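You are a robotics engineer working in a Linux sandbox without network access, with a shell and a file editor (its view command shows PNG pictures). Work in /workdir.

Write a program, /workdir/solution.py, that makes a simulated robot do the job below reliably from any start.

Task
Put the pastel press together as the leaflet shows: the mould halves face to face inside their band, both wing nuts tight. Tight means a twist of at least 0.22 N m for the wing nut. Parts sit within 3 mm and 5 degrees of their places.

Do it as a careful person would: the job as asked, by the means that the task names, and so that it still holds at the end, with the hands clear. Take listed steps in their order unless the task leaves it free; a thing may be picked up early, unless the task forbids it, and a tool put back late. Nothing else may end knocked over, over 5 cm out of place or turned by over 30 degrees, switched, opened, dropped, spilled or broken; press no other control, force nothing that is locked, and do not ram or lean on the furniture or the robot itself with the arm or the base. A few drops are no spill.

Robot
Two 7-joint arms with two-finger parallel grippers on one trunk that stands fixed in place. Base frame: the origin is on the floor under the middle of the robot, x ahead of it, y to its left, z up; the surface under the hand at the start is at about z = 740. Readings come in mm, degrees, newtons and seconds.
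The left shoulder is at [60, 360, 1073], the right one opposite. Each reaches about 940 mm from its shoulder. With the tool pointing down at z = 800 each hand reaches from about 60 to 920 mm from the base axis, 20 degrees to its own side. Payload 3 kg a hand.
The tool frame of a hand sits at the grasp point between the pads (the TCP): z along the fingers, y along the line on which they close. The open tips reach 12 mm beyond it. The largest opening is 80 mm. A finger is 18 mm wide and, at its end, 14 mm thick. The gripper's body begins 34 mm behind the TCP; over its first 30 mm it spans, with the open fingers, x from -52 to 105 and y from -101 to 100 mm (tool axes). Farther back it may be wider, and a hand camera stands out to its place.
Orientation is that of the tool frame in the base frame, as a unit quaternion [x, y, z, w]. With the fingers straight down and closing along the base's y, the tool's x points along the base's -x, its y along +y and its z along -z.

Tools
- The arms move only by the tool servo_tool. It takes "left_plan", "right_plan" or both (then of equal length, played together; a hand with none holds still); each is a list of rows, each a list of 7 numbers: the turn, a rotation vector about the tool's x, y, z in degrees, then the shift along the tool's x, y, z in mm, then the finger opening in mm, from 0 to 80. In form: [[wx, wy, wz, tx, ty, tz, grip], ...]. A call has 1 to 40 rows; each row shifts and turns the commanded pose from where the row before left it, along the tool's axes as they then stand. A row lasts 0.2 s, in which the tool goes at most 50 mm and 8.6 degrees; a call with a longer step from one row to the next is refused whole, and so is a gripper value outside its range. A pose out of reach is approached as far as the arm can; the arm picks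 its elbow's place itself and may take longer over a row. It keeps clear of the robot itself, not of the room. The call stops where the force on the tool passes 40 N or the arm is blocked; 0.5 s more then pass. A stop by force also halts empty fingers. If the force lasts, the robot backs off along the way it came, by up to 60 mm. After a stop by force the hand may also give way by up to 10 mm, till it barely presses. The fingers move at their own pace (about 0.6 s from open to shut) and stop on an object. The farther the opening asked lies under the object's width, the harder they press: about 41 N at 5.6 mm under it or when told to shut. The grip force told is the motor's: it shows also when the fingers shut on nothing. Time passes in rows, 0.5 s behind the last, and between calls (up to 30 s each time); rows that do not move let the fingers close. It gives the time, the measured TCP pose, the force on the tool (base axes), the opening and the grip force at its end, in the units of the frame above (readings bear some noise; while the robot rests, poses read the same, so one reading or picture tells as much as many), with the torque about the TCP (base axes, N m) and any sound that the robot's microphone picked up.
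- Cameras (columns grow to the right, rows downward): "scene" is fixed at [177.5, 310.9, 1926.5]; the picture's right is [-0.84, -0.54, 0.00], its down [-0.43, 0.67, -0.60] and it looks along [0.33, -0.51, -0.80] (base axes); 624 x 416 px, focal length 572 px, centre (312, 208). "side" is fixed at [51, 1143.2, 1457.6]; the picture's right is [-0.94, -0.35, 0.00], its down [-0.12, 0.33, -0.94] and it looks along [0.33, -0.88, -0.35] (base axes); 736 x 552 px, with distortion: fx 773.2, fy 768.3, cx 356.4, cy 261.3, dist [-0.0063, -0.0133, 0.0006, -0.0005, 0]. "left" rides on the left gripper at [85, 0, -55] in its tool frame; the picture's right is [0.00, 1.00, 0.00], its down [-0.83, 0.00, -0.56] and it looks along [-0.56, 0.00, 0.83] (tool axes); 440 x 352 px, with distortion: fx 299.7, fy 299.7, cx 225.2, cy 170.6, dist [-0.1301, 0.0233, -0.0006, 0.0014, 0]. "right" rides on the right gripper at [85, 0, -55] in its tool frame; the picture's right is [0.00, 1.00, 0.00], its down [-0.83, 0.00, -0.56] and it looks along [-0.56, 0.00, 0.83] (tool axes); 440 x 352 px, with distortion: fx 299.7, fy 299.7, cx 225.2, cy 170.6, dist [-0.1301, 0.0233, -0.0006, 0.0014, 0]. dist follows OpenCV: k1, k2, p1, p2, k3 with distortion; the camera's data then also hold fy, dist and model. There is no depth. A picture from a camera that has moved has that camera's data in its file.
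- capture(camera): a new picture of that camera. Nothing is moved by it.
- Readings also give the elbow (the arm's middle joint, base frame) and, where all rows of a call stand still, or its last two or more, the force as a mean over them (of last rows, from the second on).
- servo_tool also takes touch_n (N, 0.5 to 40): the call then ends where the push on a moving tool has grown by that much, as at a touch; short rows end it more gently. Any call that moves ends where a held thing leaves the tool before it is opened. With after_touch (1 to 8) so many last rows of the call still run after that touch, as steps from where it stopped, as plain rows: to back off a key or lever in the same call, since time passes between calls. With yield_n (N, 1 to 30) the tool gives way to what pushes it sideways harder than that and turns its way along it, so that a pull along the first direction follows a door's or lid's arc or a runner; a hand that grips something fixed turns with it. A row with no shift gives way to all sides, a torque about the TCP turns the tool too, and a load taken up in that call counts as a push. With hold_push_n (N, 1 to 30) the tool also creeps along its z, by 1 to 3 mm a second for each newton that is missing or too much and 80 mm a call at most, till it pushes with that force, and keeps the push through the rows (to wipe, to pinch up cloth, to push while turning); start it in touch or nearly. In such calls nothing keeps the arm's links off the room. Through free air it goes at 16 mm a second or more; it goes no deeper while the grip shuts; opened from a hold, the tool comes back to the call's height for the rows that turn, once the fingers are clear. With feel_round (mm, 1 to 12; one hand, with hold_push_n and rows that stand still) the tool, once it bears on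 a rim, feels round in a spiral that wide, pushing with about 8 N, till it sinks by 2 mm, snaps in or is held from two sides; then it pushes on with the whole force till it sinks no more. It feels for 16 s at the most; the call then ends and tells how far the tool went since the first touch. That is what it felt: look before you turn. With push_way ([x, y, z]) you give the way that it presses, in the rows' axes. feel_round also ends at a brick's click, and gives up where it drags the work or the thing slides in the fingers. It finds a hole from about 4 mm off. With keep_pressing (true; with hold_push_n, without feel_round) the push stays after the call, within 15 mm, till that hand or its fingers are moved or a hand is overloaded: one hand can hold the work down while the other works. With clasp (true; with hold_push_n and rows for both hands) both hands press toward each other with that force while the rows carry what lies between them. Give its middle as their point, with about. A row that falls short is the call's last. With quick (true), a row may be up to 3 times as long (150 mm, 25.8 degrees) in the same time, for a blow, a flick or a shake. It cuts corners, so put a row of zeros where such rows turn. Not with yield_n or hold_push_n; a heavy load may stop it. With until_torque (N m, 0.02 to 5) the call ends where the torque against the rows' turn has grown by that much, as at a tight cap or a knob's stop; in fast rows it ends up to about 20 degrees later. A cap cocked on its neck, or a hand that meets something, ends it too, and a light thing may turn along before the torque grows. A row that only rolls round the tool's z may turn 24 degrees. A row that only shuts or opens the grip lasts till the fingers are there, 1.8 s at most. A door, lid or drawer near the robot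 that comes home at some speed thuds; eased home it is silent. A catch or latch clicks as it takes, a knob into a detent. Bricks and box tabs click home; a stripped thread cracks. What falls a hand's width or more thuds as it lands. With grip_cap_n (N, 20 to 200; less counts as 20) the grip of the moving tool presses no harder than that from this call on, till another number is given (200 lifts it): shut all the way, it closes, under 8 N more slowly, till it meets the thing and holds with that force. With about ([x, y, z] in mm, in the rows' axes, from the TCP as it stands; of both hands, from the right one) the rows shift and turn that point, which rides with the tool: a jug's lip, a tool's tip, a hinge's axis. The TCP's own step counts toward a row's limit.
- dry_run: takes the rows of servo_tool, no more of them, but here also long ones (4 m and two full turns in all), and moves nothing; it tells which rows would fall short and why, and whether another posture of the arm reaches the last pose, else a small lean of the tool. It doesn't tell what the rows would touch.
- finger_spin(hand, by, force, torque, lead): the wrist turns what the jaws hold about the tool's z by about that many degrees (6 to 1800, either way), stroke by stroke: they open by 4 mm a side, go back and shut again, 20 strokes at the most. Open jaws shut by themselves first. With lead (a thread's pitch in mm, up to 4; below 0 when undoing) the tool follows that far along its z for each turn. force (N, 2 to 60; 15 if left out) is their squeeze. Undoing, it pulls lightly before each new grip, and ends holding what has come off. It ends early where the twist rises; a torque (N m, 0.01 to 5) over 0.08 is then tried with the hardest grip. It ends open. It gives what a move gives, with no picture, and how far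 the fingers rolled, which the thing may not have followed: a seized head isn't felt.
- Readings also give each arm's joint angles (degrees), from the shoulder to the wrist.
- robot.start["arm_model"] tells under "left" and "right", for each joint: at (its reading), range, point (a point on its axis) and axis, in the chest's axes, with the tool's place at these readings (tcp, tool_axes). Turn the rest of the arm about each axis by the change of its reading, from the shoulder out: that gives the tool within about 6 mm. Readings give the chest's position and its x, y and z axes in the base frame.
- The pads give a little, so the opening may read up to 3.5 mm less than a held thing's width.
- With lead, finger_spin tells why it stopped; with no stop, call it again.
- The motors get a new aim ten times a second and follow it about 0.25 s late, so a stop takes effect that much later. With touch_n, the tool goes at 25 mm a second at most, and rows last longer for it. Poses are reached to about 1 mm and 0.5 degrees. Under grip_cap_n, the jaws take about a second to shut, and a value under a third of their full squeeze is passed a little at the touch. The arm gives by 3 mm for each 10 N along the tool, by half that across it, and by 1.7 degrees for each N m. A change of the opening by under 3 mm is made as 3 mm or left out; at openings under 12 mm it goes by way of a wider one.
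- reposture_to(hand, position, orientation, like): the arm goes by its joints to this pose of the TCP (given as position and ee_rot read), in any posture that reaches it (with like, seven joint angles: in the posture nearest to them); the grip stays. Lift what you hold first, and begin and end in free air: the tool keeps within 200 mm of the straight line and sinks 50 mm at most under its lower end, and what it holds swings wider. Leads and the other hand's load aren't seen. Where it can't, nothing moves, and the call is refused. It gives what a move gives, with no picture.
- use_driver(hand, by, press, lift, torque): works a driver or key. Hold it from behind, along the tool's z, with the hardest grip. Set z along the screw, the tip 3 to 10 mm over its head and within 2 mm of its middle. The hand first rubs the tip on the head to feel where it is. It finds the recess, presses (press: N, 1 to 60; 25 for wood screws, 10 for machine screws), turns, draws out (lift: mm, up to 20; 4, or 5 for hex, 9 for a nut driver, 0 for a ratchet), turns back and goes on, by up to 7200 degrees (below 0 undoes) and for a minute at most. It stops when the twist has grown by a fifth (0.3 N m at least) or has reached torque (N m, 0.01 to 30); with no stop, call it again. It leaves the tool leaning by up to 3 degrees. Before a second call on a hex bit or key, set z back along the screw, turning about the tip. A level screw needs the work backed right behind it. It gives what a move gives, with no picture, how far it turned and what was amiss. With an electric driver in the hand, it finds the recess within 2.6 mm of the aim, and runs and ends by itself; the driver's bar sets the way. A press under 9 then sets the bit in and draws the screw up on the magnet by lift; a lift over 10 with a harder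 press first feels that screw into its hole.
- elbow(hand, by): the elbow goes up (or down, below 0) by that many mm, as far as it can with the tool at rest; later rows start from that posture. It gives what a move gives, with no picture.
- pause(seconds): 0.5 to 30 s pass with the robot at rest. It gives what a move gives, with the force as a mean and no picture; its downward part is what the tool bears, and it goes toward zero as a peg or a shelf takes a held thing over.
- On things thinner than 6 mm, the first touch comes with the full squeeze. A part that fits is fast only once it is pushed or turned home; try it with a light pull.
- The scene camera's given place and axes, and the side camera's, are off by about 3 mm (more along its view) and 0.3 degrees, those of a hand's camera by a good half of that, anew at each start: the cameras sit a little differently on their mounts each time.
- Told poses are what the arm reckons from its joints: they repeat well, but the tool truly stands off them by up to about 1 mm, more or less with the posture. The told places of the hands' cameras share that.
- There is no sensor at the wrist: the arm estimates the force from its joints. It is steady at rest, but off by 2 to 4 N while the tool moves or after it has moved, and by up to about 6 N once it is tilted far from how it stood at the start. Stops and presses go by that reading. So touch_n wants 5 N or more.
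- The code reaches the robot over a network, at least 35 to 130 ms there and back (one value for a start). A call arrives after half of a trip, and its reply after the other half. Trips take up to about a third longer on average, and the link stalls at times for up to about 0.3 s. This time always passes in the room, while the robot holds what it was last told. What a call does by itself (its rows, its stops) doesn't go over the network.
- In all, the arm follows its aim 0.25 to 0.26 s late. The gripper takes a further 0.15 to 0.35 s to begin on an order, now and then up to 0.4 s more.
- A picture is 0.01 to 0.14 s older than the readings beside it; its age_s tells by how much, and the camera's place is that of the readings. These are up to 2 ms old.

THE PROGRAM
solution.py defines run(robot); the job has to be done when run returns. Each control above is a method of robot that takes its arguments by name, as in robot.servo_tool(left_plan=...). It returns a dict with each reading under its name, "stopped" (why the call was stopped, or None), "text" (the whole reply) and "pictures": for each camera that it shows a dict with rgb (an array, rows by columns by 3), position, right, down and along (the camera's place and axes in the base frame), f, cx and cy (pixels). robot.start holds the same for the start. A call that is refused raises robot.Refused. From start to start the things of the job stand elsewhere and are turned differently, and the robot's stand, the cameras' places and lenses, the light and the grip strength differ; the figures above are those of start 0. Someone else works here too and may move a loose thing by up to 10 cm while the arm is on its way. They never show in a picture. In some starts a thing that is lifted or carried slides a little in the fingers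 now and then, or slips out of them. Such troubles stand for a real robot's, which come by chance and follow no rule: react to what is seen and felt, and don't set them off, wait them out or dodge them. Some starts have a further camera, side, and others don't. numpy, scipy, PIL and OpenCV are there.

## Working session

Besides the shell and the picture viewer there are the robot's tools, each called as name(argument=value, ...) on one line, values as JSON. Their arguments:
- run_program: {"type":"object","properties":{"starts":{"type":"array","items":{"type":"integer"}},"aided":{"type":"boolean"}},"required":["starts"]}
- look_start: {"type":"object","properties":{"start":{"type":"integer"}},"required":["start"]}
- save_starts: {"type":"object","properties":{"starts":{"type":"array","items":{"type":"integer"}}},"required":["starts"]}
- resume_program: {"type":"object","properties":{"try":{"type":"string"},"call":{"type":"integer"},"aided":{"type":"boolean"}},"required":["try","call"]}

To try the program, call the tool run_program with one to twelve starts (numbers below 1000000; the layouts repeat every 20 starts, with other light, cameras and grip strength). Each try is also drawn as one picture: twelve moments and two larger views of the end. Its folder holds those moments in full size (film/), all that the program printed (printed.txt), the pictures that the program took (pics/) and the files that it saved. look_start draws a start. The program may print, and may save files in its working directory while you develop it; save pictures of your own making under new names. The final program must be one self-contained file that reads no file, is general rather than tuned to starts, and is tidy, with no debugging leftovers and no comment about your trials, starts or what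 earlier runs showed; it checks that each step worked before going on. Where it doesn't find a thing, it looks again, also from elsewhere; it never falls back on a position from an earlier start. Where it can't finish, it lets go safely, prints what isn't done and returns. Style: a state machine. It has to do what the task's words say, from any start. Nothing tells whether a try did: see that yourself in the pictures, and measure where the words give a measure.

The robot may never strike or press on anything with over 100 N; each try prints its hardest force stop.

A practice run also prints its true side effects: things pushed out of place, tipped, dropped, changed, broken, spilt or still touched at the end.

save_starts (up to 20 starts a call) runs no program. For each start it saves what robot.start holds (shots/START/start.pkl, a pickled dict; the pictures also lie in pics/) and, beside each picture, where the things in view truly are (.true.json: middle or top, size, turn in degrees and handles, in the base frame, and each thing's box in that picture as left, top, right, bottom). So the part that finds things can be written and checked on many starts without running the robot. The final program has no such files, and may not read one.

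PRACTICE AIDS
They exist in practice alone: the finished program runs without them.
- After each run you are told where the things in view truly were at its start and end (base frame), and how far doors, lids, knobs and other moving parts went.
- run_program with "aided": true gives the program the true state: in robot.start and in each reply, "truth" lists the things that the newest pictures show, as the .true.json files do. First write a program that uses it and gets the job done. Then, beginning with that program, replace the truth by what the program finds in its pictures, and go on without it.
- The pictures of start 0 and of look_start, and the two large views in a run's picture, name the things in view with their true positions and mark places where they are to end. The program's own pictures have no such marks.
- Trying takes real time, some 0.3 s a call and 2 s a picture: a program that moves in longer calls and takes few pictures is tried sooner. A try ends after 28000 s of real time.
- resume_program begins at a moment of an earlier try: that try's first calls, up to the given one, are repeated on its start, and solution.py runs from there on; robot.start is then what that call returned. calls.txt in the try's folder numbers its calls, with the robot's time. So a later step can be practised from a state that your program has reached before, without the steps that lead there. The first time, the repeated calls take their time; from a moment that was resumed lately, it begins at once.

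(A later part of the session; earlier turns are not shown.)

```bash
cd /workdir; wc -l src/*.py; cat src/a_head.py src/b_geom.py src/c_parts.py
```

```text
   18 src/a_head.py
  189 src/b_geom.py
  180 src/c_parts.py
  209 src/d_view.py
   82 src/e_bench.py
  238 src/f_arm.py
  143 src/g_find.py
  212 src/h_plan.py
  438 src/i_job.py
 1709 total
"""Assemble the pastel press: mould halves, band, guide, three plungers, bar and two wing nuts.

Parts are found by fitting their edge models to the hand cameras' pictures. Grips and paths are
checked against arm reach and against everything known on the bench. A state machine takes the
leaflet's steps in order, and looks at the result of each before it goes on.
Lengths are in mm, angles in degrees, forces in newtons.
"""
import copy
import itertools
from functools import cache, cached_property
from operator import itemgetter
from typing import NamedTuple

import cv2
import numpy as np
from scipy.spatial.transform import Rotation

first = itemgetter(0)

# ---------------------------------------------------------------------------------- poses

X, Y, Z = np.eye(3)
DOWN = np.diag([-1.0, 1.0, -1.0])


def turn(axis, degrees):
    return Rotation.from_rotvec(np.radians(degrees) * np.asarray(axis, float)).as_matrix()


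def pose(p=(0, 0, 0), R=np.eye(3)):
    T = np.eye(4)
    T[:3, :3], T[:3, 3] = R, p
    return T


def inv(T):
    return pose(-T[:3, :3].T @ T[:3, 3], T[:3, :3].T)


def apply(T, points):
    return np.asarray(points, float) @ T[:3, :3].T + T[:3, 3]


def shifted(T, by):
    return pose(T[:3, 3] + by, T[:3, :3])


def unit(v):
    return v / np.maximum(np.linalg.norm(v, axis=-1, keepdims=True), 1e-9)


def rotvec(R):
    return Rotation.from_matrix(R).as_rotvec(degrees=True)


def angle(a, b):
    return np.degrees(np.arccos(np.clip(unit(a) @ unit(b), -1, 1)))


def heading(v):
    return np.degrees(np.arctan2(v[1], v[0]))


def wrap(degrees, period=360):
    return (degrees + period / 2) % period - period / 2


def swing(a, b):
    """The least rotation that takes direction a to direction b."""
    return turn(unit(np.cross(a, b)), angle(a, b))


def downward(yaw, lean=(0, 0, 0)):
    """Tool axes: fingers down, turned about the vertical, then leaned by a rotation vector."""
    return turn(lean, 1) @ turn(Z, yaw) @ DOWN


def apart(A, B):
    """Distance and angle between two poses."""
    return np.linalg.norm(A[:3, 3] - B[:3, 3]), np.linalg.norm(rotvec(A[:3, :3].T @ B[:3, :3]))


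# ---------------------------------------------------------------------------------- shapes

def prism(outline, lo, hi, axis=2):
    """Planes (normal, offset) of a convex outline drawn out along an axis."""
    across = [k for k in range(3) if k != axis]
    outline = np.array(outline, float)
    side = unit(np.roll(outline, -1, 0) - outline)[:, ::-1] * [1, -1]
    side *= np.sign(np.sum(side * (outline - outline.mean(0)), 1))[:, None]
    planes = np.zeros((len(outline) + 2, 4))
    planes[:-2, across], planes[:-2, 3] = side, np.sum(side * outline, 1)
    planes[-2:, axis], planes[-2:, 3] = (-1, 1), (-lo, hi)
    return planes


def oblong(x0, x1, y0, y1):
    return [(x0, y0), (x1, y0), (x1, y1), (x0, y1)]


def arc(x, y, r, start=0, end=360, pieces=24):
    a = np.radians(np.linspace(start, end, pieces + 1))
    return np.stack([x + r * np.cos(a), y + r * np.sin(a)], 1)


def box(x0, x1, y0, y1, z0, z1):
    return prism(oblong(x0, x1, y0, y1), z0, z1)


def rod(x, y, r, z0, z1):
    return prism(arc(x, y, r, pieces=16)[:-1], z0, z1)


def at(outline, level, axis=2, closed=True):
    """A flat outline as a line in space."""
    line = np.insert(np.array(outline, float), axis, level, axis=1)
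    return np.vstack([line, line[:1]]) if closed else line


def cage(outline, lo, hi, axis=2):
    """All edges of a prism."""
    a, b = at(outline, lo, axis), at(outline, hi, axis)
    return [a, b] + [np.array(pair) for pair in zip(a[:-1], b[:-1])]


def rims(x, y, r, *levels):
    return [at(arc(x, y, r), z, closed=False) for z in levels]


def sample(lines, pitch):
    """Evenly spread points on the lines, and the lines' directions there."""
    points, tangents = [np.zeros((0, 3))], [np.zeros((0, 3))]
    for line in lines:
        line = np.array(line, float)
        step = np.diff(line, axis=0)
        ends = np.concatenate([[0], np.cumsum(np.linalg.norm(step, axis=1))])
        n = max(1, round(ends[-1] / pitch))
        s = (np.arange(n) + 0.5) * ends[-1] / n
        k = np.searchsorted(ends, s) - 1
        points.append(line[k] + unit(step[k]) * (s - ends[k])[:, None])
        tangents.append(unit(step[k]))
    return np.vstack(points), np.vstack(tangents)


def stacked(blocks):
    most = max(len(b) for b in blocks)
    return np.array([np.resize(b, (most, 4)) for b in blocks])


class Shape:
    """Convex solids less convex cuts, with the edges and round sides that a picture shows."""

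    def __init__(self, solids, cuts=(), lines=(), rounds=(), pitch=3.0):
        self.solids = stacked(solids)
        self.cuts = stacked(cuts) if len(cuts) else None
        self.points, self.tangents = sample(lines, pitch)
        rings = [(x, y, z, r) for x, y, r, z0, z1 in rounds
                 for z in np.arange(z0 + pitch / 2, z1, pitch)]
        self.rings = np.array(rings, float).reshape(-1, 4)
        walls = [self.rings[:, :3] + self.rings[:, 3:] * v for v in (X, Y, -X, -Y)]
        self.cloud = np.vstack([self.points] + walls)
        self.middle = (self.cloud.min(0) + self.cloud.max(0)) / 2 if len(self.cloud) else np.zeros(3)
        self.radius = np.linalg.norm(self.cloud - self.middle, axis=1).max(initial=0)

    def distance(self, points):
        """A lower bound of the points' distance from the shape, below zero inside it."""
        def nearest(blocks):
            return (np.tensordot(points, blocks[..., :3], (1, 2)) - blocks[..., 3]).max(2).min(1)
        d = nearest(self.solids)
        return d if self.cuts is None else np.maximum(d, -nearest(self.cuts))

    def encloses(self, points):
        """The share of the points that lie in the shape's bounding box."""
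        return np.all((points > self.cloud.min(0) * [1, 1, 0] - 2) & (points < self.cloud.max(0) + 2), 1).mean()

    def hides(self, points, eye):
        """Which of the points the shape hides from the eye."""
        way = eye - points
        length = np.linalg.norm(way, axis=1)
        way = way / length[:, None]

        def span(blocks, grow):
            room = blocks[..., 3] + grow - np.tensordot(points, blocks[..., :3], (1, 2))
            rate = np.tensordot(way, blocks[..., :3], (1, 2))
            t = room / np.where(np.abs(rate) < 1e-9, 1e-9, rate)
            return (np.where(rate <= -1e-9, t, 0).max(2).clip(0),
                    np.where(rate > -1e-9, t, length[:, None, None]).min(2))
        enter, leave = span(self.solids, -0.15)
        hit = leave > enter
        if self.cuts is not None:
            a, b = span(self.cuts, 0.25)
            hit &= ~((a[:, None] <= enter[..., None]) & (b[:, None] >= leave[..., None])).any(2)
        return hit.any(1)

    def outline(self, eye):
        """The edge points that an eye sees, and the edges' directions, in the shape's own axes."""
        centre, r = self.rings[:, :3], self.rings[:, 3:]
        toward = (eye - centre) * [1, 1, 0]
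        cos = r / np.maximum(np.linalg.norm(toward, axis=1, keepdims=True), 1e-6)
        outside = cos[:, 0] < 0.7
        toward, sin = unit(toward), np.sqrt(1 - np.minimum(cos, 1) ** 2)
        sides = [(centre + r * (cos * toward + s * sin * np.cross(Z, toward)))[outside] for s in (1, -1)]
        points = np.vstack([self.points] + sides)
        tangents = np.vstack([self.tangents, np.tile(Z, (2 * outside.sum(), 1))])
        seen = ~self.hides(points, eye)
        return points[seen], tangents[seen]



# ---------------------------------------------------------------------------------- the kit

# Each part is drawn upright, on its own origin; the bed's x runs through its studs.
STUDS, BORES = (-70, 70), (-31, 0, 31)
STUD_TOP, POCKET_FLOOR, BOARD_THICKNESS = 122, 8, 11


def half_shape():
    profile = [(0, 0), (22, 0), (22, 26), (18, 26), (18, 57.3), (16.2, 60), (0, 60)]
    face = np.vstack([[(-49, 0)], *(arc(x, 0, 8.5, 180, 0, 12) for x in BORES), [(49, 0)]])
    lines = [at(profile, x, 0, False) for x in (-49, 49)] + [at(face, z, closed=False) for z in (0, 60)]
    lines += [[(-49, y, z), (49, y, z)] for y, z in profile[1:-1]]
    lines += [[(x, 0, 0), (x, 0, 60)] for x in [-49, 49] + [b + r for b in BORES for r in (-8.5, 8.5)]]
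    solids = [box(-49, 49, 0, 22, 0, 26), prism([(0, 0), (18, 0), *profile[4:]], -49, 49, 0)]
    return Shape(solids, [rod(x, 0, 8.5, -1, 61) for x in BORES], lines)


def band_shape():
    lines = cage(oblong(-54.5, 54.5, -23.5, 23.5), 0, 18) + cage(oblong(-50.3, 50.3, -19.5, 19.5), 0, 18)
    return Shape([box(-54.5, 54.5, -23.5, 23.5, 0, 18)], [box(-50.3, 50.3, -19.5, 19.5, -1, 19)], lines)


def plate_shape(width, height, holes):
    outline = oblong(-84, 84, -width / 2, width / 2)
    lines = cage(outline, 0, height) + [rim for x, r in holes for rim in rims(x, 0, r, 0, height)]
    return Shape([prism(outline, 0, height)], [rod(x, 0, r, -1, height + 1) for x, r in holes], lines)


def plunger_shape():
    rounds = [(0, 0, 8.25, 0, 34), (0, 0, 12.25, 34, 49.2)]
    lines = rims(0, 0, 8.25, 0) + rims(0, 0, 12.25, 34) + rims(0, 0, 11.2, 50.2)
    return Shape([rod(*r) for r in rounds] + [rod(0, 0, 11.2, 30, 50.2), rod(0, 0, 8.25, 0, 40)], [], lines, rounds, 2.0)


def nut_shape():
    wing = np.array([(8.7, 2.3), (13, 3), (21, 11.1), (22, 19), (18, 23.3), (11.9, 21.2), (7.3, 11.3)])
    wings = [wing, wing * [-1, 1]]
    lines = rims(0, 0, 8.8, 0, 11.3) + rims(0, 0, 4.2, 0, 11.3)
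    lines += [at(w, y, 1, False) for w in wings for y in (-2, 2)]
    solids = [rod(0, 0, 8.8, 0, 11.3)] + [prism(w, -2, 2, 1) for w in wings]
    return Shape(solids, [rod(0, 0, 4.2, -1, 12)], lines, [(0, 0, 8.8, 0, 11.3)], 1.5)


def bed_shape():
    studs = [(x, 0, 3.9, 14, STUD_TOP) for x in STUDS]
    lines = [at(oblong(-90, 90, -45, 45), 14), at(oblong(-50, 50, -23, 23), 14)]
    lines += [rim for x in STUDS for rim in rims(x, 0, 3.9, STUD_TOP)]
    solids = [box(-90, 90, -45, 45, 0, 14)] + [rod(*stud) for stud in studs]
    return Shape(solids, [box(-50, 50, -23, 23, POCKET_FLOOR, 15)], lines, studs)


def leaflet_shape():
    return Shape([prism([(0, 0), (134, 265), (193, 0)], -210, 210, 0)], [],
                 [[(-210, 134, 265), (-210, 0, 0), (210, 0, 0), (210, 134, 265)]], pitch=5.0)


def blocks(*prisms, pitch=6.0):
    """A shape that only has to be kept clear of, from the arguments of its prisms."""
    return Shape([prism(*p) for p in prisms], [], [line for p in prisms for line in cage(*p)], pitch=pitch)


# The board carries the bed's cleats, two rests for the guide and three sockets. In the bed's axes:
BOARD = oblong(-380, 380, -220, 100)
GROUND = Shape([prism(BOARD, -BOARD_THICKNESS, 0), box(-1500, 1500, -1000, 1000, -60, -BOARD_THICKNESS)])
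FITTINGS = [blocks((oblong(-100, 100, -22, 22), 0, 7), (oblong(-44, 44, -56, 56), 0, 7)),
            blocks(*((oblong(x - 6, x + 6, -160, -130), 0, 7.5) for x in (-52, 52))),
            blocks(*((arc(x, 45, 14, pieces=8)[:-1], 0, 14) for x in (190, 255, 320)))]
CLOTH = blocks(([(110, -11), (118, 55), (175, 125), (300, 125), (300, -11)], -230, -110, 0),
               ([(125, -11), (175, 65), (300, 65), (300, -11)], -300, -80, 0), pitch=12.0)

# The edges of an open finger as the hand's own camera sees them, in the tool's axes.
FINGER_EDGES = np.array([
    [(9.13, 49.30, 7.00), (9.23, 49.30, -5.00)], [(7.44, 47.02, 10.43), (7.28, 41.04, 10.44)],
    [(8.00, 47.93, -6.35), (-6.00, 47.94, -6.32)], [(-8.18, 45.92, -6.01), (-9.25, 41.17, -5.32)],
    [(8.89, 54.33, 7.00), (8.89, 54.44, -4.70)], [(9.10, 55.87, -6.61), (9.80, 61.25, -15.78)],
    [(-8.89, 48.52, -7.07), (-9.37, 52.33, -13.80)], [(9.21, 48.24, -6.87), (10.15, 54.97, -18.51)]])
FINGERS = Shape([box(-20, 20, -100, 100, -200, -100)], [], [*FINGER_EDGES, *FINGER_EDGES * [1, -1, 1]], pitch=1.5)
HOUSING = blocks(([(-22, -33), (22, -33), (33, -110), (-33, -110)], -103, 103, 1),
                 (oblong(-54, -20, -83, -43), -18, 18, 1),
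                 ([(97, -47), (72, -62), (91, -85), (114, -69)], -18, 18, 1),
                 ([(28, -99), (31, -88), (85, -67), (88, -78)], -6, 6, 1),
                 (arc(0, 0, 50, pieces=8)[:-1], -160, -108),
                 (arc(0, 0, 70, pieces=8)[:-1], -270, -160), pitch=9.0)


@cache
def jaws(opening):
    profiles = [np.array([(0, 12), (14.4, 12), (14.4, -7), (0, -7)]),
                np.array([(7, -7), (16, -7), (27, -22), (27, -34), (7, -34)])]
    return blocks(*(((p + [opening / 2, 0]) * [side, 1], -half, half, 0)
                    for p, half in zip(profiles, (9, 10.5)) for side in (1, -1)), pitch=4.0)


class Grip(NamedTuple):
    """The tool's pose in a part's axes, the part's width between the pads, and how second-rate it is."""
    tool: np.ndarray
    width: float
    cost: float


def grips(points, width, yaw=0, tilts=(0,), leans=(0,), depths=(3,), cost=0.0):
    """Grips on points of a part. The tool tilts about the line on which it closes and leans across
    it; depth is how far the point lies beyond the TCP. Earlier points and depths are preferred."""
    found = []
    for (i, point), (k, depth), tilt, lean, flip in itertools.product(
            enumerate(points), enumerate(depths), tilts, leans, (0, 180)):
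        R = downward(yaw) @ turn(Y, tilt) @ turn(X, lean) @ turn(Z, flip)
        found.append(Grip(pose(point - depth * R[:, 2], R), width, cost + 2 * i + 3 * k + 2 * abs(lean)))
    return found


def both_ways(*values):
    return sorted({*values, *(-v for v in values)}, key=abs)


def plunger_grips():
    """Grips across the head at all tilts, and end to end on a plunger that lies with its y up."""
    across = [g for tilt in range(0, 121, 8)
              for g in grips([(0, 0, 42)], 24, 90, both_ways(tilt), depths=(6,), cost=abs(tilt - 44) / 5)]
    ends = grips([(0, -25, 4)], 51, 0, both_ways(0, 12, 24, 36), depths=(4,), cost=20)
    return across + [g._replace(tool=pose(R=turn(X, -83)) @ g.tool) for g in ends]


def nut_grips():
    """Grips across the wings of a lying nut. It rests on one wing, so the fingertips graze the ground."""
    return [g for tilt, depth in ((65, 5.1), (60, 5.6), (70, 4.7), (80, 3.6), (90, 2.2))
            for g in grips([(0, 0, 15.7)], 43, 90, both_ways(tilt), depths=(depth,), cost=abs(tilt - 65) / 2)]


def flipped(height):
    """The poses in which a plate or frame is the same as before."""
    return [pose([0, 0, height * (R[2, 2] < 0)], R) for R in (np.eye(3), turn(Z, 180), turn(X, 180), turn(Y, 180))]


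class Kind(NamedTuple):
    """A sort of part. Twins are the turns that leave it alike and stances the ways in which it may lie
    about. Seats are its poses in the press, which it first meets entry mm higher up. It is built in
    with one of its grips; spare grips only serve to move it or stand it up, with up to slack degrees
    left for it to rock upright by itself."""
    name: str
    shape: Shape
    twins: list
    stances: list
    seats: list = ()
    entry: float = 0
    grips: list = ()
    spare_grips: list = ()
    slack: float = 0


UPRIGHT, ON_SIDE = np.eye(3), turn(X, 90)
ALL_ROUND = [pose(R=turn(Z, a)) for a in range(0, 360, 15)]

BED = Kind("bed", bed_shape(), ALL_ROUND[::12], [UPRIGHT])
LEAFLET = Kind("leaflet", leaflet_shape(), [pose()], [UPRIGHT])
HALF = Kind("mould half", half_shape(), [pose()], [UPRIGHT],
            [pose([0, 0, POCKET_FLOOR], turn(Z, a)) for a in (180, 0)], 6,
            grips([(x, 9, 51) for x in both_ways(15.5)], 18, 0, both_ways(0, 10)),
            grips([(x, 9, 51) for x in both_ways(15.5, 42)], 18, 0, both_ways(0, 12, 25, 38), both_ways(0, 8, 15)))
BAND = Kind("band", band_shape(), flipped(18), [UPRIGHT], [pose([0, 0, 34])], 34,
            grips([(x, 0, 11) for x in both_ways(0, 15, 25)], 47, 0, both_ways(0, 10), depths=(4, 7)),
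            grips([(x, 0, 11) for x in both_ways(0, 20, 40)], 47, 0, both_ways(0, 15, 30), depths=(7, 10)))
GUIDE = Kind("guide", plate_shape(36, 10, [(x, 4.6) for x in STUDS] + [(x, 8.6) for x in BORES]),
             flipped(10), [UPRIGHT], [pose([0, 0, 68])], 54,
             grips([(x, 0, 5) for x in both_ways(0, 12, 24)], 36, 0, both_ways(0, 10), depths=(8, 9)),
             grips([(x, 0, 5) for x in both_ways(0, 20, 40)], 36, 0, both_ways(0, 15), depths=(9, 10)))
PLUNGER = Kind("plunger", plunger_shape(), ALL_ROUND[:12], [UPRIGHT, turn(X, 83)],
               [pose([x, 0, 44], turn(Z, 90)) for x in BORES], 34,
               grips([(0, 0, 42)], 24, 90, depths=(4, 7)),
               plunger_grips(), 4)
BAR = Kind("bar", plate_shape(26, 14, [(x, 4.6) for x in STUDS]), flipped(14), [UPRIGHT], [pose([0, 0, 94])], 28,
           grips([(x, 0, 8) for x in both_ways(0, 12, 24)], 26, 0, both_ways(0, 10), depths=(6, 8)),
           grips([(x, 0, 8) for x in both_ways(0, 20, 40)], 26, 0, both_ways(0, 15), depths=(8, 10)))
NUT = Kind("wing nut", nut_shape(), ALL_ROUND[::12], [UPRIGHT, ON_SIDE @ turn(Z, 17), ON_SIDE @ turn(Z, -17)],
           [pose([x, 0, 108], turn(Z, 110)) for x in STUDS], 14,
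           grips([(0, 0, 16)], 43, 90, depths=(0, 4, 8))[::2],
           nut_grips(), 22)
KIT = [HALF, BAND, GUIDE, PLUNGER, BAR, NUT]
```

```bash
cd /workdir; cat src/i_job.py
```

```text
# ---------------------------------------------------------------------------------- the job

# The second half can't go into the pocket while a finger is beside the first: it waits on the rim.
ON_RIM = pose([0, 19.5, 14])
IN_HAND, IN_PRESS = (0.5, 20, 0.5, 20, 0.5, 20), (2, 2, 20, 3000, 3000, 20)
PITCH, LEAD_IN = 1.25, 6.5
FORK, FORK_LAG, CLEAR_OF_WINGS = 28, 50, 56
TIGHT, MOST_SETBACKS, MOST_ROUNDS = 0.32, 14, 14


class Job:
    """The state machine: each state is a method that returns the next state."""

    def __init__(self, robot):
        self.robot, self.bench = robot, Bench()
        self.right, self.left = self.arms = [Arm(robot, side, self.bench) for side in ("right", "left")]
        self.steps = [(kind, seat) for kind in KIT for seat in kind.seats]
        self.loose_nuts = len(STUDS)
        self.part = self.take = self.stand_up = None
        self.surveys = self.setbacks = self.rounds = self.misses = 0
        self.idle_twist = 0.0

    def run(self):
        state = self.survey
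        while state:
            try:
                state = state()
            except (Setback, self.robot.Refused) as trouble:
                print(f"setback in {state.__name__}: {trouble}")
                self.setbacks += 1
                over = self.setbacks > MOST_SETBACKS
                state = None if state == self.finish and over else self.finish if over else self.recover
        for kind, _ in self.steps:
            print(f"not done: a {kind.name} is not in its place")
        print(f"not done: {self.loose_nuts} of the wing nuts not proved tight" if self.loose_nuts else "done")

    # Helpers

    @property
    def seat(self):
        """Where the present part is to be let go, in the bed's axes."""
        kind, seat = self.steps[0]
        return ON_RIM if seat is HALF.seats[1] else seat

    def use(self, arm):
        """Get the other arm out of the way."""
        for other in self.arms:
            if other is not arm and apart(other.tool, other.parked)[0] > 30:
                other.travel(other.parked)
        return arm

    def is_at(self, part, seat, slack=(2.2, 2.2, 2.2)):
        """Whether a part stands at a pose on the bed; a round part may be turned any way."""
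        there = inv(self.bench.bed.pose) @ part.pose
        for T in (there @ twin for twin in part.kind.twins):
            askew = angle(T[:3, 2], Z) / 2 if part.kind.slack else apart(T, seat)[1]
            if np.all(np.abs(T - seat)[:3, 3] < slack) and askew < 4:
                part.pose = self.bench.bed.pose @ T
                return True
        return False

    def sight_held(self, arm):
        """See how the part lies in the fingers now. Gives the view."""
        part, view = self.part, arm.look()
        axes = view.tool[:3, :3]
        turns = [turn(axes[:, 1], a) for a in np.arange(-9, 9.1, 1) * min(3, 100 / part.kind.shape.radius)]
        like, T = seek(part.kind.shape, part.pose, [view], self.bench.sights(part),
                       lattice((8, 0, 8), 0.8, axes), turns, stiff=IN_HAND, axes=axes)
        self.note("hand", like, T)
        if like < 0.3 or abs(arm.gap - self.take.grip.width) > 5:
            raise Setback(f"the {part.kind.name} isn't in the fingers as it should be")
        part.pose, arm.held[part] = T, inv(view.tool) @ T
        return view

    def sight_press(self, view, *kinds):
        """Correct the bed's pose, and that of the parts of these kinds on it, from a near view."""
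        bench = self.bench
        bench.place_bed(fit(BED.shape, bench.bed.pose, [view], bench.sights(bench.bed), IN_PRESS))
        for part in bench.built(*kinds):
            part.pose = fit(part.kind.shape, part.pose, [view], bench.sights(part), IN_PRESS)

    def put_down(self, arm, T):
        """Leave the held part at a pose on the ground."""
        part = self.part
        arm.travel(shifted(T @ inv(arm.held[part]), 15 * Z))
        self.sight_held(arm)
        arm.move(shifted(T @ inv(arm.held[part]), 8 * Z), 5)
        if arm.feel(-Z, (arm.tool - T @ inv(arm.held[part]))[2, 3] + 1) > 5:
            raise Setback("something is in the way where the part was to go")
        arm.held = {}
        arm.set_opening(self.take.opening)
        arm.back_off()

    def over_stud(self, nut, yaw, height):
        return pose(apply(self.bench.bed.pose, [*nut.seat[:2, 3], height]), downward(yaw))

    def sweep(self, nut, yaw, height, step=17, **options):
        """Turn the right hand about a nut's stud, to a yaw; it never passes the wrist's blind side."""
        now = 20 + wrap(yaw_and_lean(self.right.aim[:3, :3])[0] - 20)
        count = int(abs(yaw - now) / step) + 1
        heights = np.linspace(apply(inv(self.bench.bed.pose), self.right.aim[:3, 3])[2], height, count + 1)
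        path = [self.over_stud(nut, *at_) for at_ in zip(np.linspace(now, yaw, count + 1), heights)]
        return self.right.servo(path[1:] + path[-1:] * options.pop("rest", 0), **options)

    def straddle(self, nut):
        """Bring the open fingers down on both sides of a nut on its stud."""
        arm = self.use(self.right)
        T = self.over_stud(nut, 30, nut.seat[2, 3] + 16)
        arm.opening = CLEAR_OF_WINGS
        arm.travel(shifted(T, APPROACH * Z))
        view = arm.look()
        self.sight_press(view)
        turns = [turn(Z, a) for a in range(-90, 90, 6)]
        like, nut.pose = seek(NUT.shape, nut.pose, [view], self.bench.sights(nut),
                              lattice((0, 0, 8), 0.8), turns, stiff=(20, 20, 0, 3000, 3000, 0))
        self.note("straddle", like, nut.pose)
        T = self.over_stud(nut, 30, nut.seat[2, 3] + 16)
        arm.move(shifted(T, 25 * Z))
        if like < 0.3 or arm.feel(-Z, (arm.tool - T)[2, 3], 10, 4) > 3:
            raise Setback("the wing nut isn't on its stud")

    def wind(self, nut, fast):
        """One stroke with the fingers as a fork on a nut's wings. Gives the twist that it withstood."""
        arm, height = self.right, nut.seat[2, 3] + 16
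        yaw = 35 + wrap(heading(nut.pose[:3, 0]) - FORK_LAG + 22 - 35, 180)
        self.sweep(nut, yaw, height, 22.5)
        arm.set_opening(FORK)
        if not (self.sweep(nut, -95, height, until_torque=0.28) if fast else self.sweep(nut, yaw - 12, height) and False):
            for _ in range(12):
                yaw = yaw_and_lean(arm.aim[:3, :3])[0]
                self.sweep(nut, yaw - 4, height, rest=3)
                if arm.torque[2] - self.idle_twist > TIGHT + 0.1 or yaw < -105:
                    break
        loaded = arm.torque[2]
        nut.pose = pose(nut.pose[:3, 3], turn(Z, yaw_and_lean(arm.tool[:3, :3])[0] + FORK_LAG))
        arm.set_opening(CLEAR_OF_WINGS)
        self.idle_twist = arm.torque[2]
        self.note("twist", loaded - self.idle_twist, nut.pose)
        return loaded - self.idle_twist

    def note(self, *_):
        pass

    # States

    def survey(self):
        """Look over the whole table, each time from other places, and find what is still loose."""
        bench, views = self.bench, []
        aside, yaw = [(0, 0), (-60, 25), (60, -25)][self.surveys % 3]
        self.surveys += 1
        for arm, lanes in ((self.left, (10, 170)), (self.right, (-150, -310, -470, -630))):
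            self.use(arm).set_opening(80)
            places = [(570, y, 10) for y in lanes] + [(790, y, 25) for y in lanes[::-1]]
            goals = [arm.aimed_at(np.array([x, y + aside, TABLE + 10]), 320, yaw, slant) for x, y, slant in places]
            seen = [arm.look_from(T) for T in goals if arm.route(T)]
            arm.calibrate(seen)
            views += seen
        overhead = Overhead(views, (400, -820), (930, 280))
        if bench.bed is None:
            bench.bed = find_bed(overhead, views)
            if bench.bed is None:
                raise Setback("the bed is not to be seen")
            bench.parts.append(bench.bed)
            bench.parts.append(find_leaflet(bench, views))
        bench.parts = [part for part in bench.parts if part not in bench.loose()]
        for kind in KIT:
            wanted = sum(step[0] is kind for step in self.steps)
            for like, T in sightings(bench, overhead, views, kind, 5 * wanted + 3) if wanted else []:
                if like > SEEN and len(bench.loose(kind)) < wanted and vacant(bench, kind, T):
                    bench.parts.append(Part(kind, T))
                    self.note("found " + kind.name, like, T)
        return self.survey if len(bench.loose()) < len(self.steps) and self.surveys == 1 else self.next_part

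    def next_part(self):
        """Choose the handiest part for the leaflet's next step."""
        if not self.steps:
            return self.tighten
        if self.bench.bed is None or not self.bench.loose(self.steps[0][0]):
            if self.surveys >= 6:
                return self.finish
            return self.survey
        self.part = min(self.bench.loose(self.steps[0][0]), key=lambda part: (
            np.linalg.norm(part.middle - self.bench.bed.middle) + 500 * (part.tilt > 45)))
        return self.locate

    def locate(self):
        """Take two near views of the part."""
        part = self.part
        self.rounds += 1
        if self.rounds > MOST_ROUNDS:
            return self.finish
        _, poses, arm = max(((*viewpoints(arm, part), arm) for arm in self.arms),
                            key=lambda option: option[0] + 0.2 * (option[2] is self.right))
        if not poses:
            return self.search
        self.use(arm).opening = 80
        views = [arm.look_from(T) for T in sorted(poses, key=lambda T: apart(T, arm.tool)[1])]
        like, T = recognise(self.bench, part, views, 70)
        self.note("locate", like, T)
        if like < SEEN:
            return self.search
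        moved, part.pose = np.linalg.norm(apply(T, part.kind.shape.middle) - part.middle), T
        return self.locate if moved > 30 else self.choose

    def search(self):
        """Look for the part around the place where it was, or else all over the table."""
        part, views = self.part, []
        arm = self.use(self.left if part.middle[1] > -30 else self.right)
        arm.opening = 80
        for aside, slant in itertools.product((-70, 70), (12, 30)):
            T = arm.aimed_at(np.array([part.middle[0] + 3 * (slant - 21), part.middle[1] + aside, TABLE]), 320, 0, slant)
            if arm.route(T):
                views.append(arm.look_from(T))
        like, T = recognise(self.bench, part, views, 170)
        self.note("search", like, T)
        if like < SEEN:
            self.bench.parts.remove(part)
            return self.survey if self.surveys < 6 else self.finish
        part.pose = T
        return self.locate

    def choose(self):
        """Build the part in if a grip allows it; else stand it up, move it or push it free first."""
        part, seat = self.part, self.steps[0][1]
        if part.kind is NUT and self.is_at(part, shifted(seat, 4 * Z), (2.2, 2.2, 6)):
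            return self.run_down
        if self.is_at(part, seat):
            return self.tick_off
        if self.seat is ON_RIM and self.is_at(part, ON_RIM, (2.2, 5, 2.2)):
            return self.join
        self.take, self.stand_up = direct_take(self.right, part, self.seat), None
        leaning = part.kind is NUT and part.tilt > 10 and abs(part.tilt - 90) > 10
        for stand_up in () if leaning else (True, False) if part.tilt > 45 else (True,):
            if not self.take:
                self.take, self.stand_up = staging_take(self.arms, part, self.seat, stand_up), stand_up
        if self.take and not (part.tilt > 45 and self.misses % 3 == 2):
            return self.pick
        return self.push

    def push(self):
        """Push a part that can't be gripped into the open."""
        part, plan = self.part, shove(self.arms, self.part)
        self.misses = 0
        if plan is None:
            raise Setback(f"there is no way to get at the {part.kind.name}")
        arm, A, B = plan
        self.use(arm).set_opening(0)
        arm.travel(shifted(A, 25 * Z))
        if arm.feel(-Z, (arm.tool - A)[2, 3], 8, 3) < 3:
            start = arm.tool[:3, 3]
            arm.feel(unit((B - A)[:3, 3]), SHOVE, 9, 4)
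            part.pose = shifted(part.pose, 0.9 * (arm.tool[:3, 3] - start) * [1, 1, 0])
        arm.move(shifted(arm.aim, APPROACH * Z), 10)
        return self.locate

    def pick(self):
        """Grip the part, lift it and see how it lies in the fingers."""
        part, take = self.part, self.take
        arm, shape = self.use(take.arm), part.kind.shape
        arm.set_opening(take.opening)
        view = arm.look_from(backed(take.tool, APPROACH))
        T = fit(shape, part.pose, [view], self.bench.sights(part), (1, 1, 50, 3000, 3000, 1))
        like = likeness(shape, T, [view], self.bench.sights(part))
        self.note("pick", like, T)
        if like < 0.35:
            return self.locate
        tool, held = T @ inv(part.pose) @ take.tool, inv(take.tool) @ part.pose
        part.pose = T
        self.misses += 1
        for distance in (33, 27):
            arm.move(backed(tool, distance))
        if arm.feel(tool[:3, 2], (tool - arm.tool)[:3, 3] @ tool[:3, 2], 9, 3.5) > 3:
            raise Setback(f"the fingers met something on their way to the {part.kind.name}")
        arm.set_opening(0)
        if abs(arm.gap - take.grip.width) > 4.5:
            raise Setback(f"the fingers missed the {part.kind.name}")
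        arm.held[part] = inv(take.grip.tool) if self.stand_up is None else held
        if arm.feel(Z, 30, 15, 5) > 5:
            raise Setback(f"the {part.kind.name} didn't come up")
        self.sight_held(arm)
        self.misses = 0
        return self.build_in if self.stand_up is None else self.set_down

    def set_down(self):
        """Leave the part where it can be gripped better."""
        arm, part = self.take.arm, self.part
        T = good_landing(arm, self.right, part, self.seat, arm.held[part], self.take.opening,
                         free_spots(self.bench, part), self.stand_up)
        if T is None:
            raise Setback(f"there is no place to set the {part.kind.name} down as it is held")
        self.put_down(arm, T)
        part.pose = stood(self.bench, part.kind, T) if self.stand_up else T
        return self.locate

    def build_in(self):
        """Lower the part into its place; where it catches, lift it and look again."""
        arm, part, bench, seat = self.right, self.part, self.bench, self.seat
        entry = 0 if seat is ON_RIM else part.kind.entry
        mates = [HALF] if part.kind is BAND else [GUIDE] if part.kind is PLUNGER else []
        home = part.kind.entry - LEAD_IN if part.kind is NUT else 0

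        def goal(height):
            T = bench.bed.pose @ seat
            strays = [(mate.pose @ inv(mate.seat) @ seat - T)[:3, 3] * [1, 1, 0] for mate in bench.built(*mates)]
            return shifted(T, height * Z + sum(strays) / max(1, len(strays))) @ inv(arm.held[part])
        arm.travel(goal(entry + 11))
        for _ in range(4):
            self.sight_press(self.sight_held(arm), *mates)
            way_in = hand(goal(home), self.take.grip.width + RELEASE)
            if clearance(way_in, bench.obstacles(part)) < -1 or angle(goal(0)[:3, 2], -Z) > 18:
                raise Setback(f"the {part.kind.name} has slid too far in the fingers")
            for height in (6, 2.5):
                arm.move(goal(entry + height))
            if arm.slide_in(goal(home)[2, 3]):
                break
            arm.feel(Z, (goal(entry + 11) - arm.tool)[2, 3], 20, 4)
        else:
            raise Setback(f"the {part.kind.name} doesn't go in")
        if part.kind is NUT:
            return self.start_thread
        arm.held = {}
        arm.set_opening(self.take.grip.width + RELEASE)
        arm.move(shifted(arm.aim, APPROACH * Z), 10)
        return self.check_seat

    def check_seat(self):
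        """See that the part has stayed where it was let go."""
        part, view = self.part, self.right.look()
        self.sight_press(view)
        like, T = seek(part.kind.shape, part.pose, [view], self.bench.sights(part),
                       lattice((3, 3, 6), 1), [np.eye(3)], stiff=(0.5, 0.5, 2, 20, 20, 0.5))
        self.note("seat", like, T)
        if like < 0.4:
            return self.locate
        part.pose = T
        if self.is_at(part, self.steps[0][1]):
            return self.tick_off
        return self.join if self.seat is ON_RIM and self.is_at(part, ON_RIM, (2.2, 5, 2.2)) else self.locate

    def join(self):
        """Squeeze the second half off the rim against the first, so that it drops into the pocket."""
        arm, bed = self.use(self.right), self.bench.bed

        def astride(gap, height=52):
            return bed.pose @ pose([15.5, (gap - 36) / 2, height], downward(180))
        arm.set_opening(72)
        arm.travel(astride(54, 95))
        if arm.feel(-Z, (arm.tool - astride(54))[2, 3], 9, 4) > 3:
            raise Setback("the fingers didn't get down beside the halves")
        for arm.opening in (58, 52, 46, 40, 36):
            arm.servo([astride(arm.opening)] * 3)
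        for opening in (0, 42, 0):
            arm.set_opening(opening)
        joined = abs(arm.gap - 36) < 2.5
        arm.set_opening(50)
        arm.move(shifted(arm.aim, APPROACH * Z), 10)
        for half, seat in zip(self.bench.built(HALF) + [self.part], HALF.seats):
            half.pose = bed.pose @ seat
        return self.check_seat if joined else self.locate

    def start_thread(self):
        """Turn the nut onto the thread by its wing tips, half a turn and again half a turn."""
        arm, nut = self.right, self.part
        stud = pose(apply(self.bench.bed.pose, self.seat[:3, 3]))
        for stroke in range(2):
            grip = arm.aim
            arm.servo([stud @ pose(-PITCH * a / 360 * Z, turn(Z, -a)) @ inv(stud) @ grip
                       for a in range(9, 181, 9)], until_torque=0.3)
            held, arm.held = arm.held[nut], {}
            arm.set_opening(CLEAR_OF_WINGS)
            if stroke == 0:
                arm.servo([stud @ pose(-PITCH / 2 * Z, turn(Z, -a)) @ inv(stud) @ grip for a in range(171, -1, -9)])
                arm.set_opening(0)
                arm.held[nut] = held
        arm.move(shifted(arm.aim, APPROACH * Z), 10)
        return self.run_down

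    def run_down(self):
        """Wind the nut down its stud till it bears on the bar."""
        nut = self.part
        nut.seat = self.seat
        try:
            self.straddle(nut)
            if not any(self.wind(nut, True) > TIGHT for _ in range(18)):
                raise Setback("the wing nut turns without drawing in")
        finally:
            nut.seat = None
        self.right.move(shifted(self.right.aim, APPROACH * Z), 10)
        nut.pose[2, 3] = (self.bench.bed.pose @ self.seat)[2, 3]
        return self.check_seat

    def tick_off(self):
        kind, self.part.seat = self.steps.pop(0)
        self.rounds = self.misses = 0
        print(f"{kind.name} is in")
        return self.next_part

    def tighten(self):
        """With both nuts down, prove each of them tight."""
        self.loose_nuts = len(STUDS)
        for nut in self.bench.built(NUT):
            self.straddle(nut)
            if not any(self.wind(nut, False) > TIGHT for _ in range(8)):
                raise Setback("a wing nut doesn't come tight")
            self.right.move(shifted(self.right.aim, APPROACH * Z), 10)
            self.loose_nuts -= 1
        return self.finish

    def free_hands(self):
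        """Set down what a hand still holds, and draw the hands back."""
        for arm in self.arms:
            if arm.held and arm.gap > 8:
                part = self.part
                arm.feel(Z, 25 + part.kind.entry, 20, 4)
                places = landings(arm, part, arm.held[part], self.take.opening, free_spots(self.bench, part), False)
                self.put_down(arm, next(places, self.take.frame))
            elif apart(arm.tool, arm.parked)[0] > 30:
                for part in arm.held:
                    part.pose = self.bench.resting(part.kind.shape, part.pose[:3, :3], part.middle)
                arm.held = {}
                if arm.opening == 0 and arm.gap > 3 or arm.opening == FORK:
                    arm.set_opening(min(80, arm.gap + (28 if arm.opening else 8)))
                arm.back_off()

    def recover(self):
        self.free_hands()
        return self.next_part

    def finish(self):
        if any(arm.held for arm in self.arms) or self.loose_nuts:
            self.free_hands()
        self.use(None)


def run(robot):
    Job(robot).run()
```

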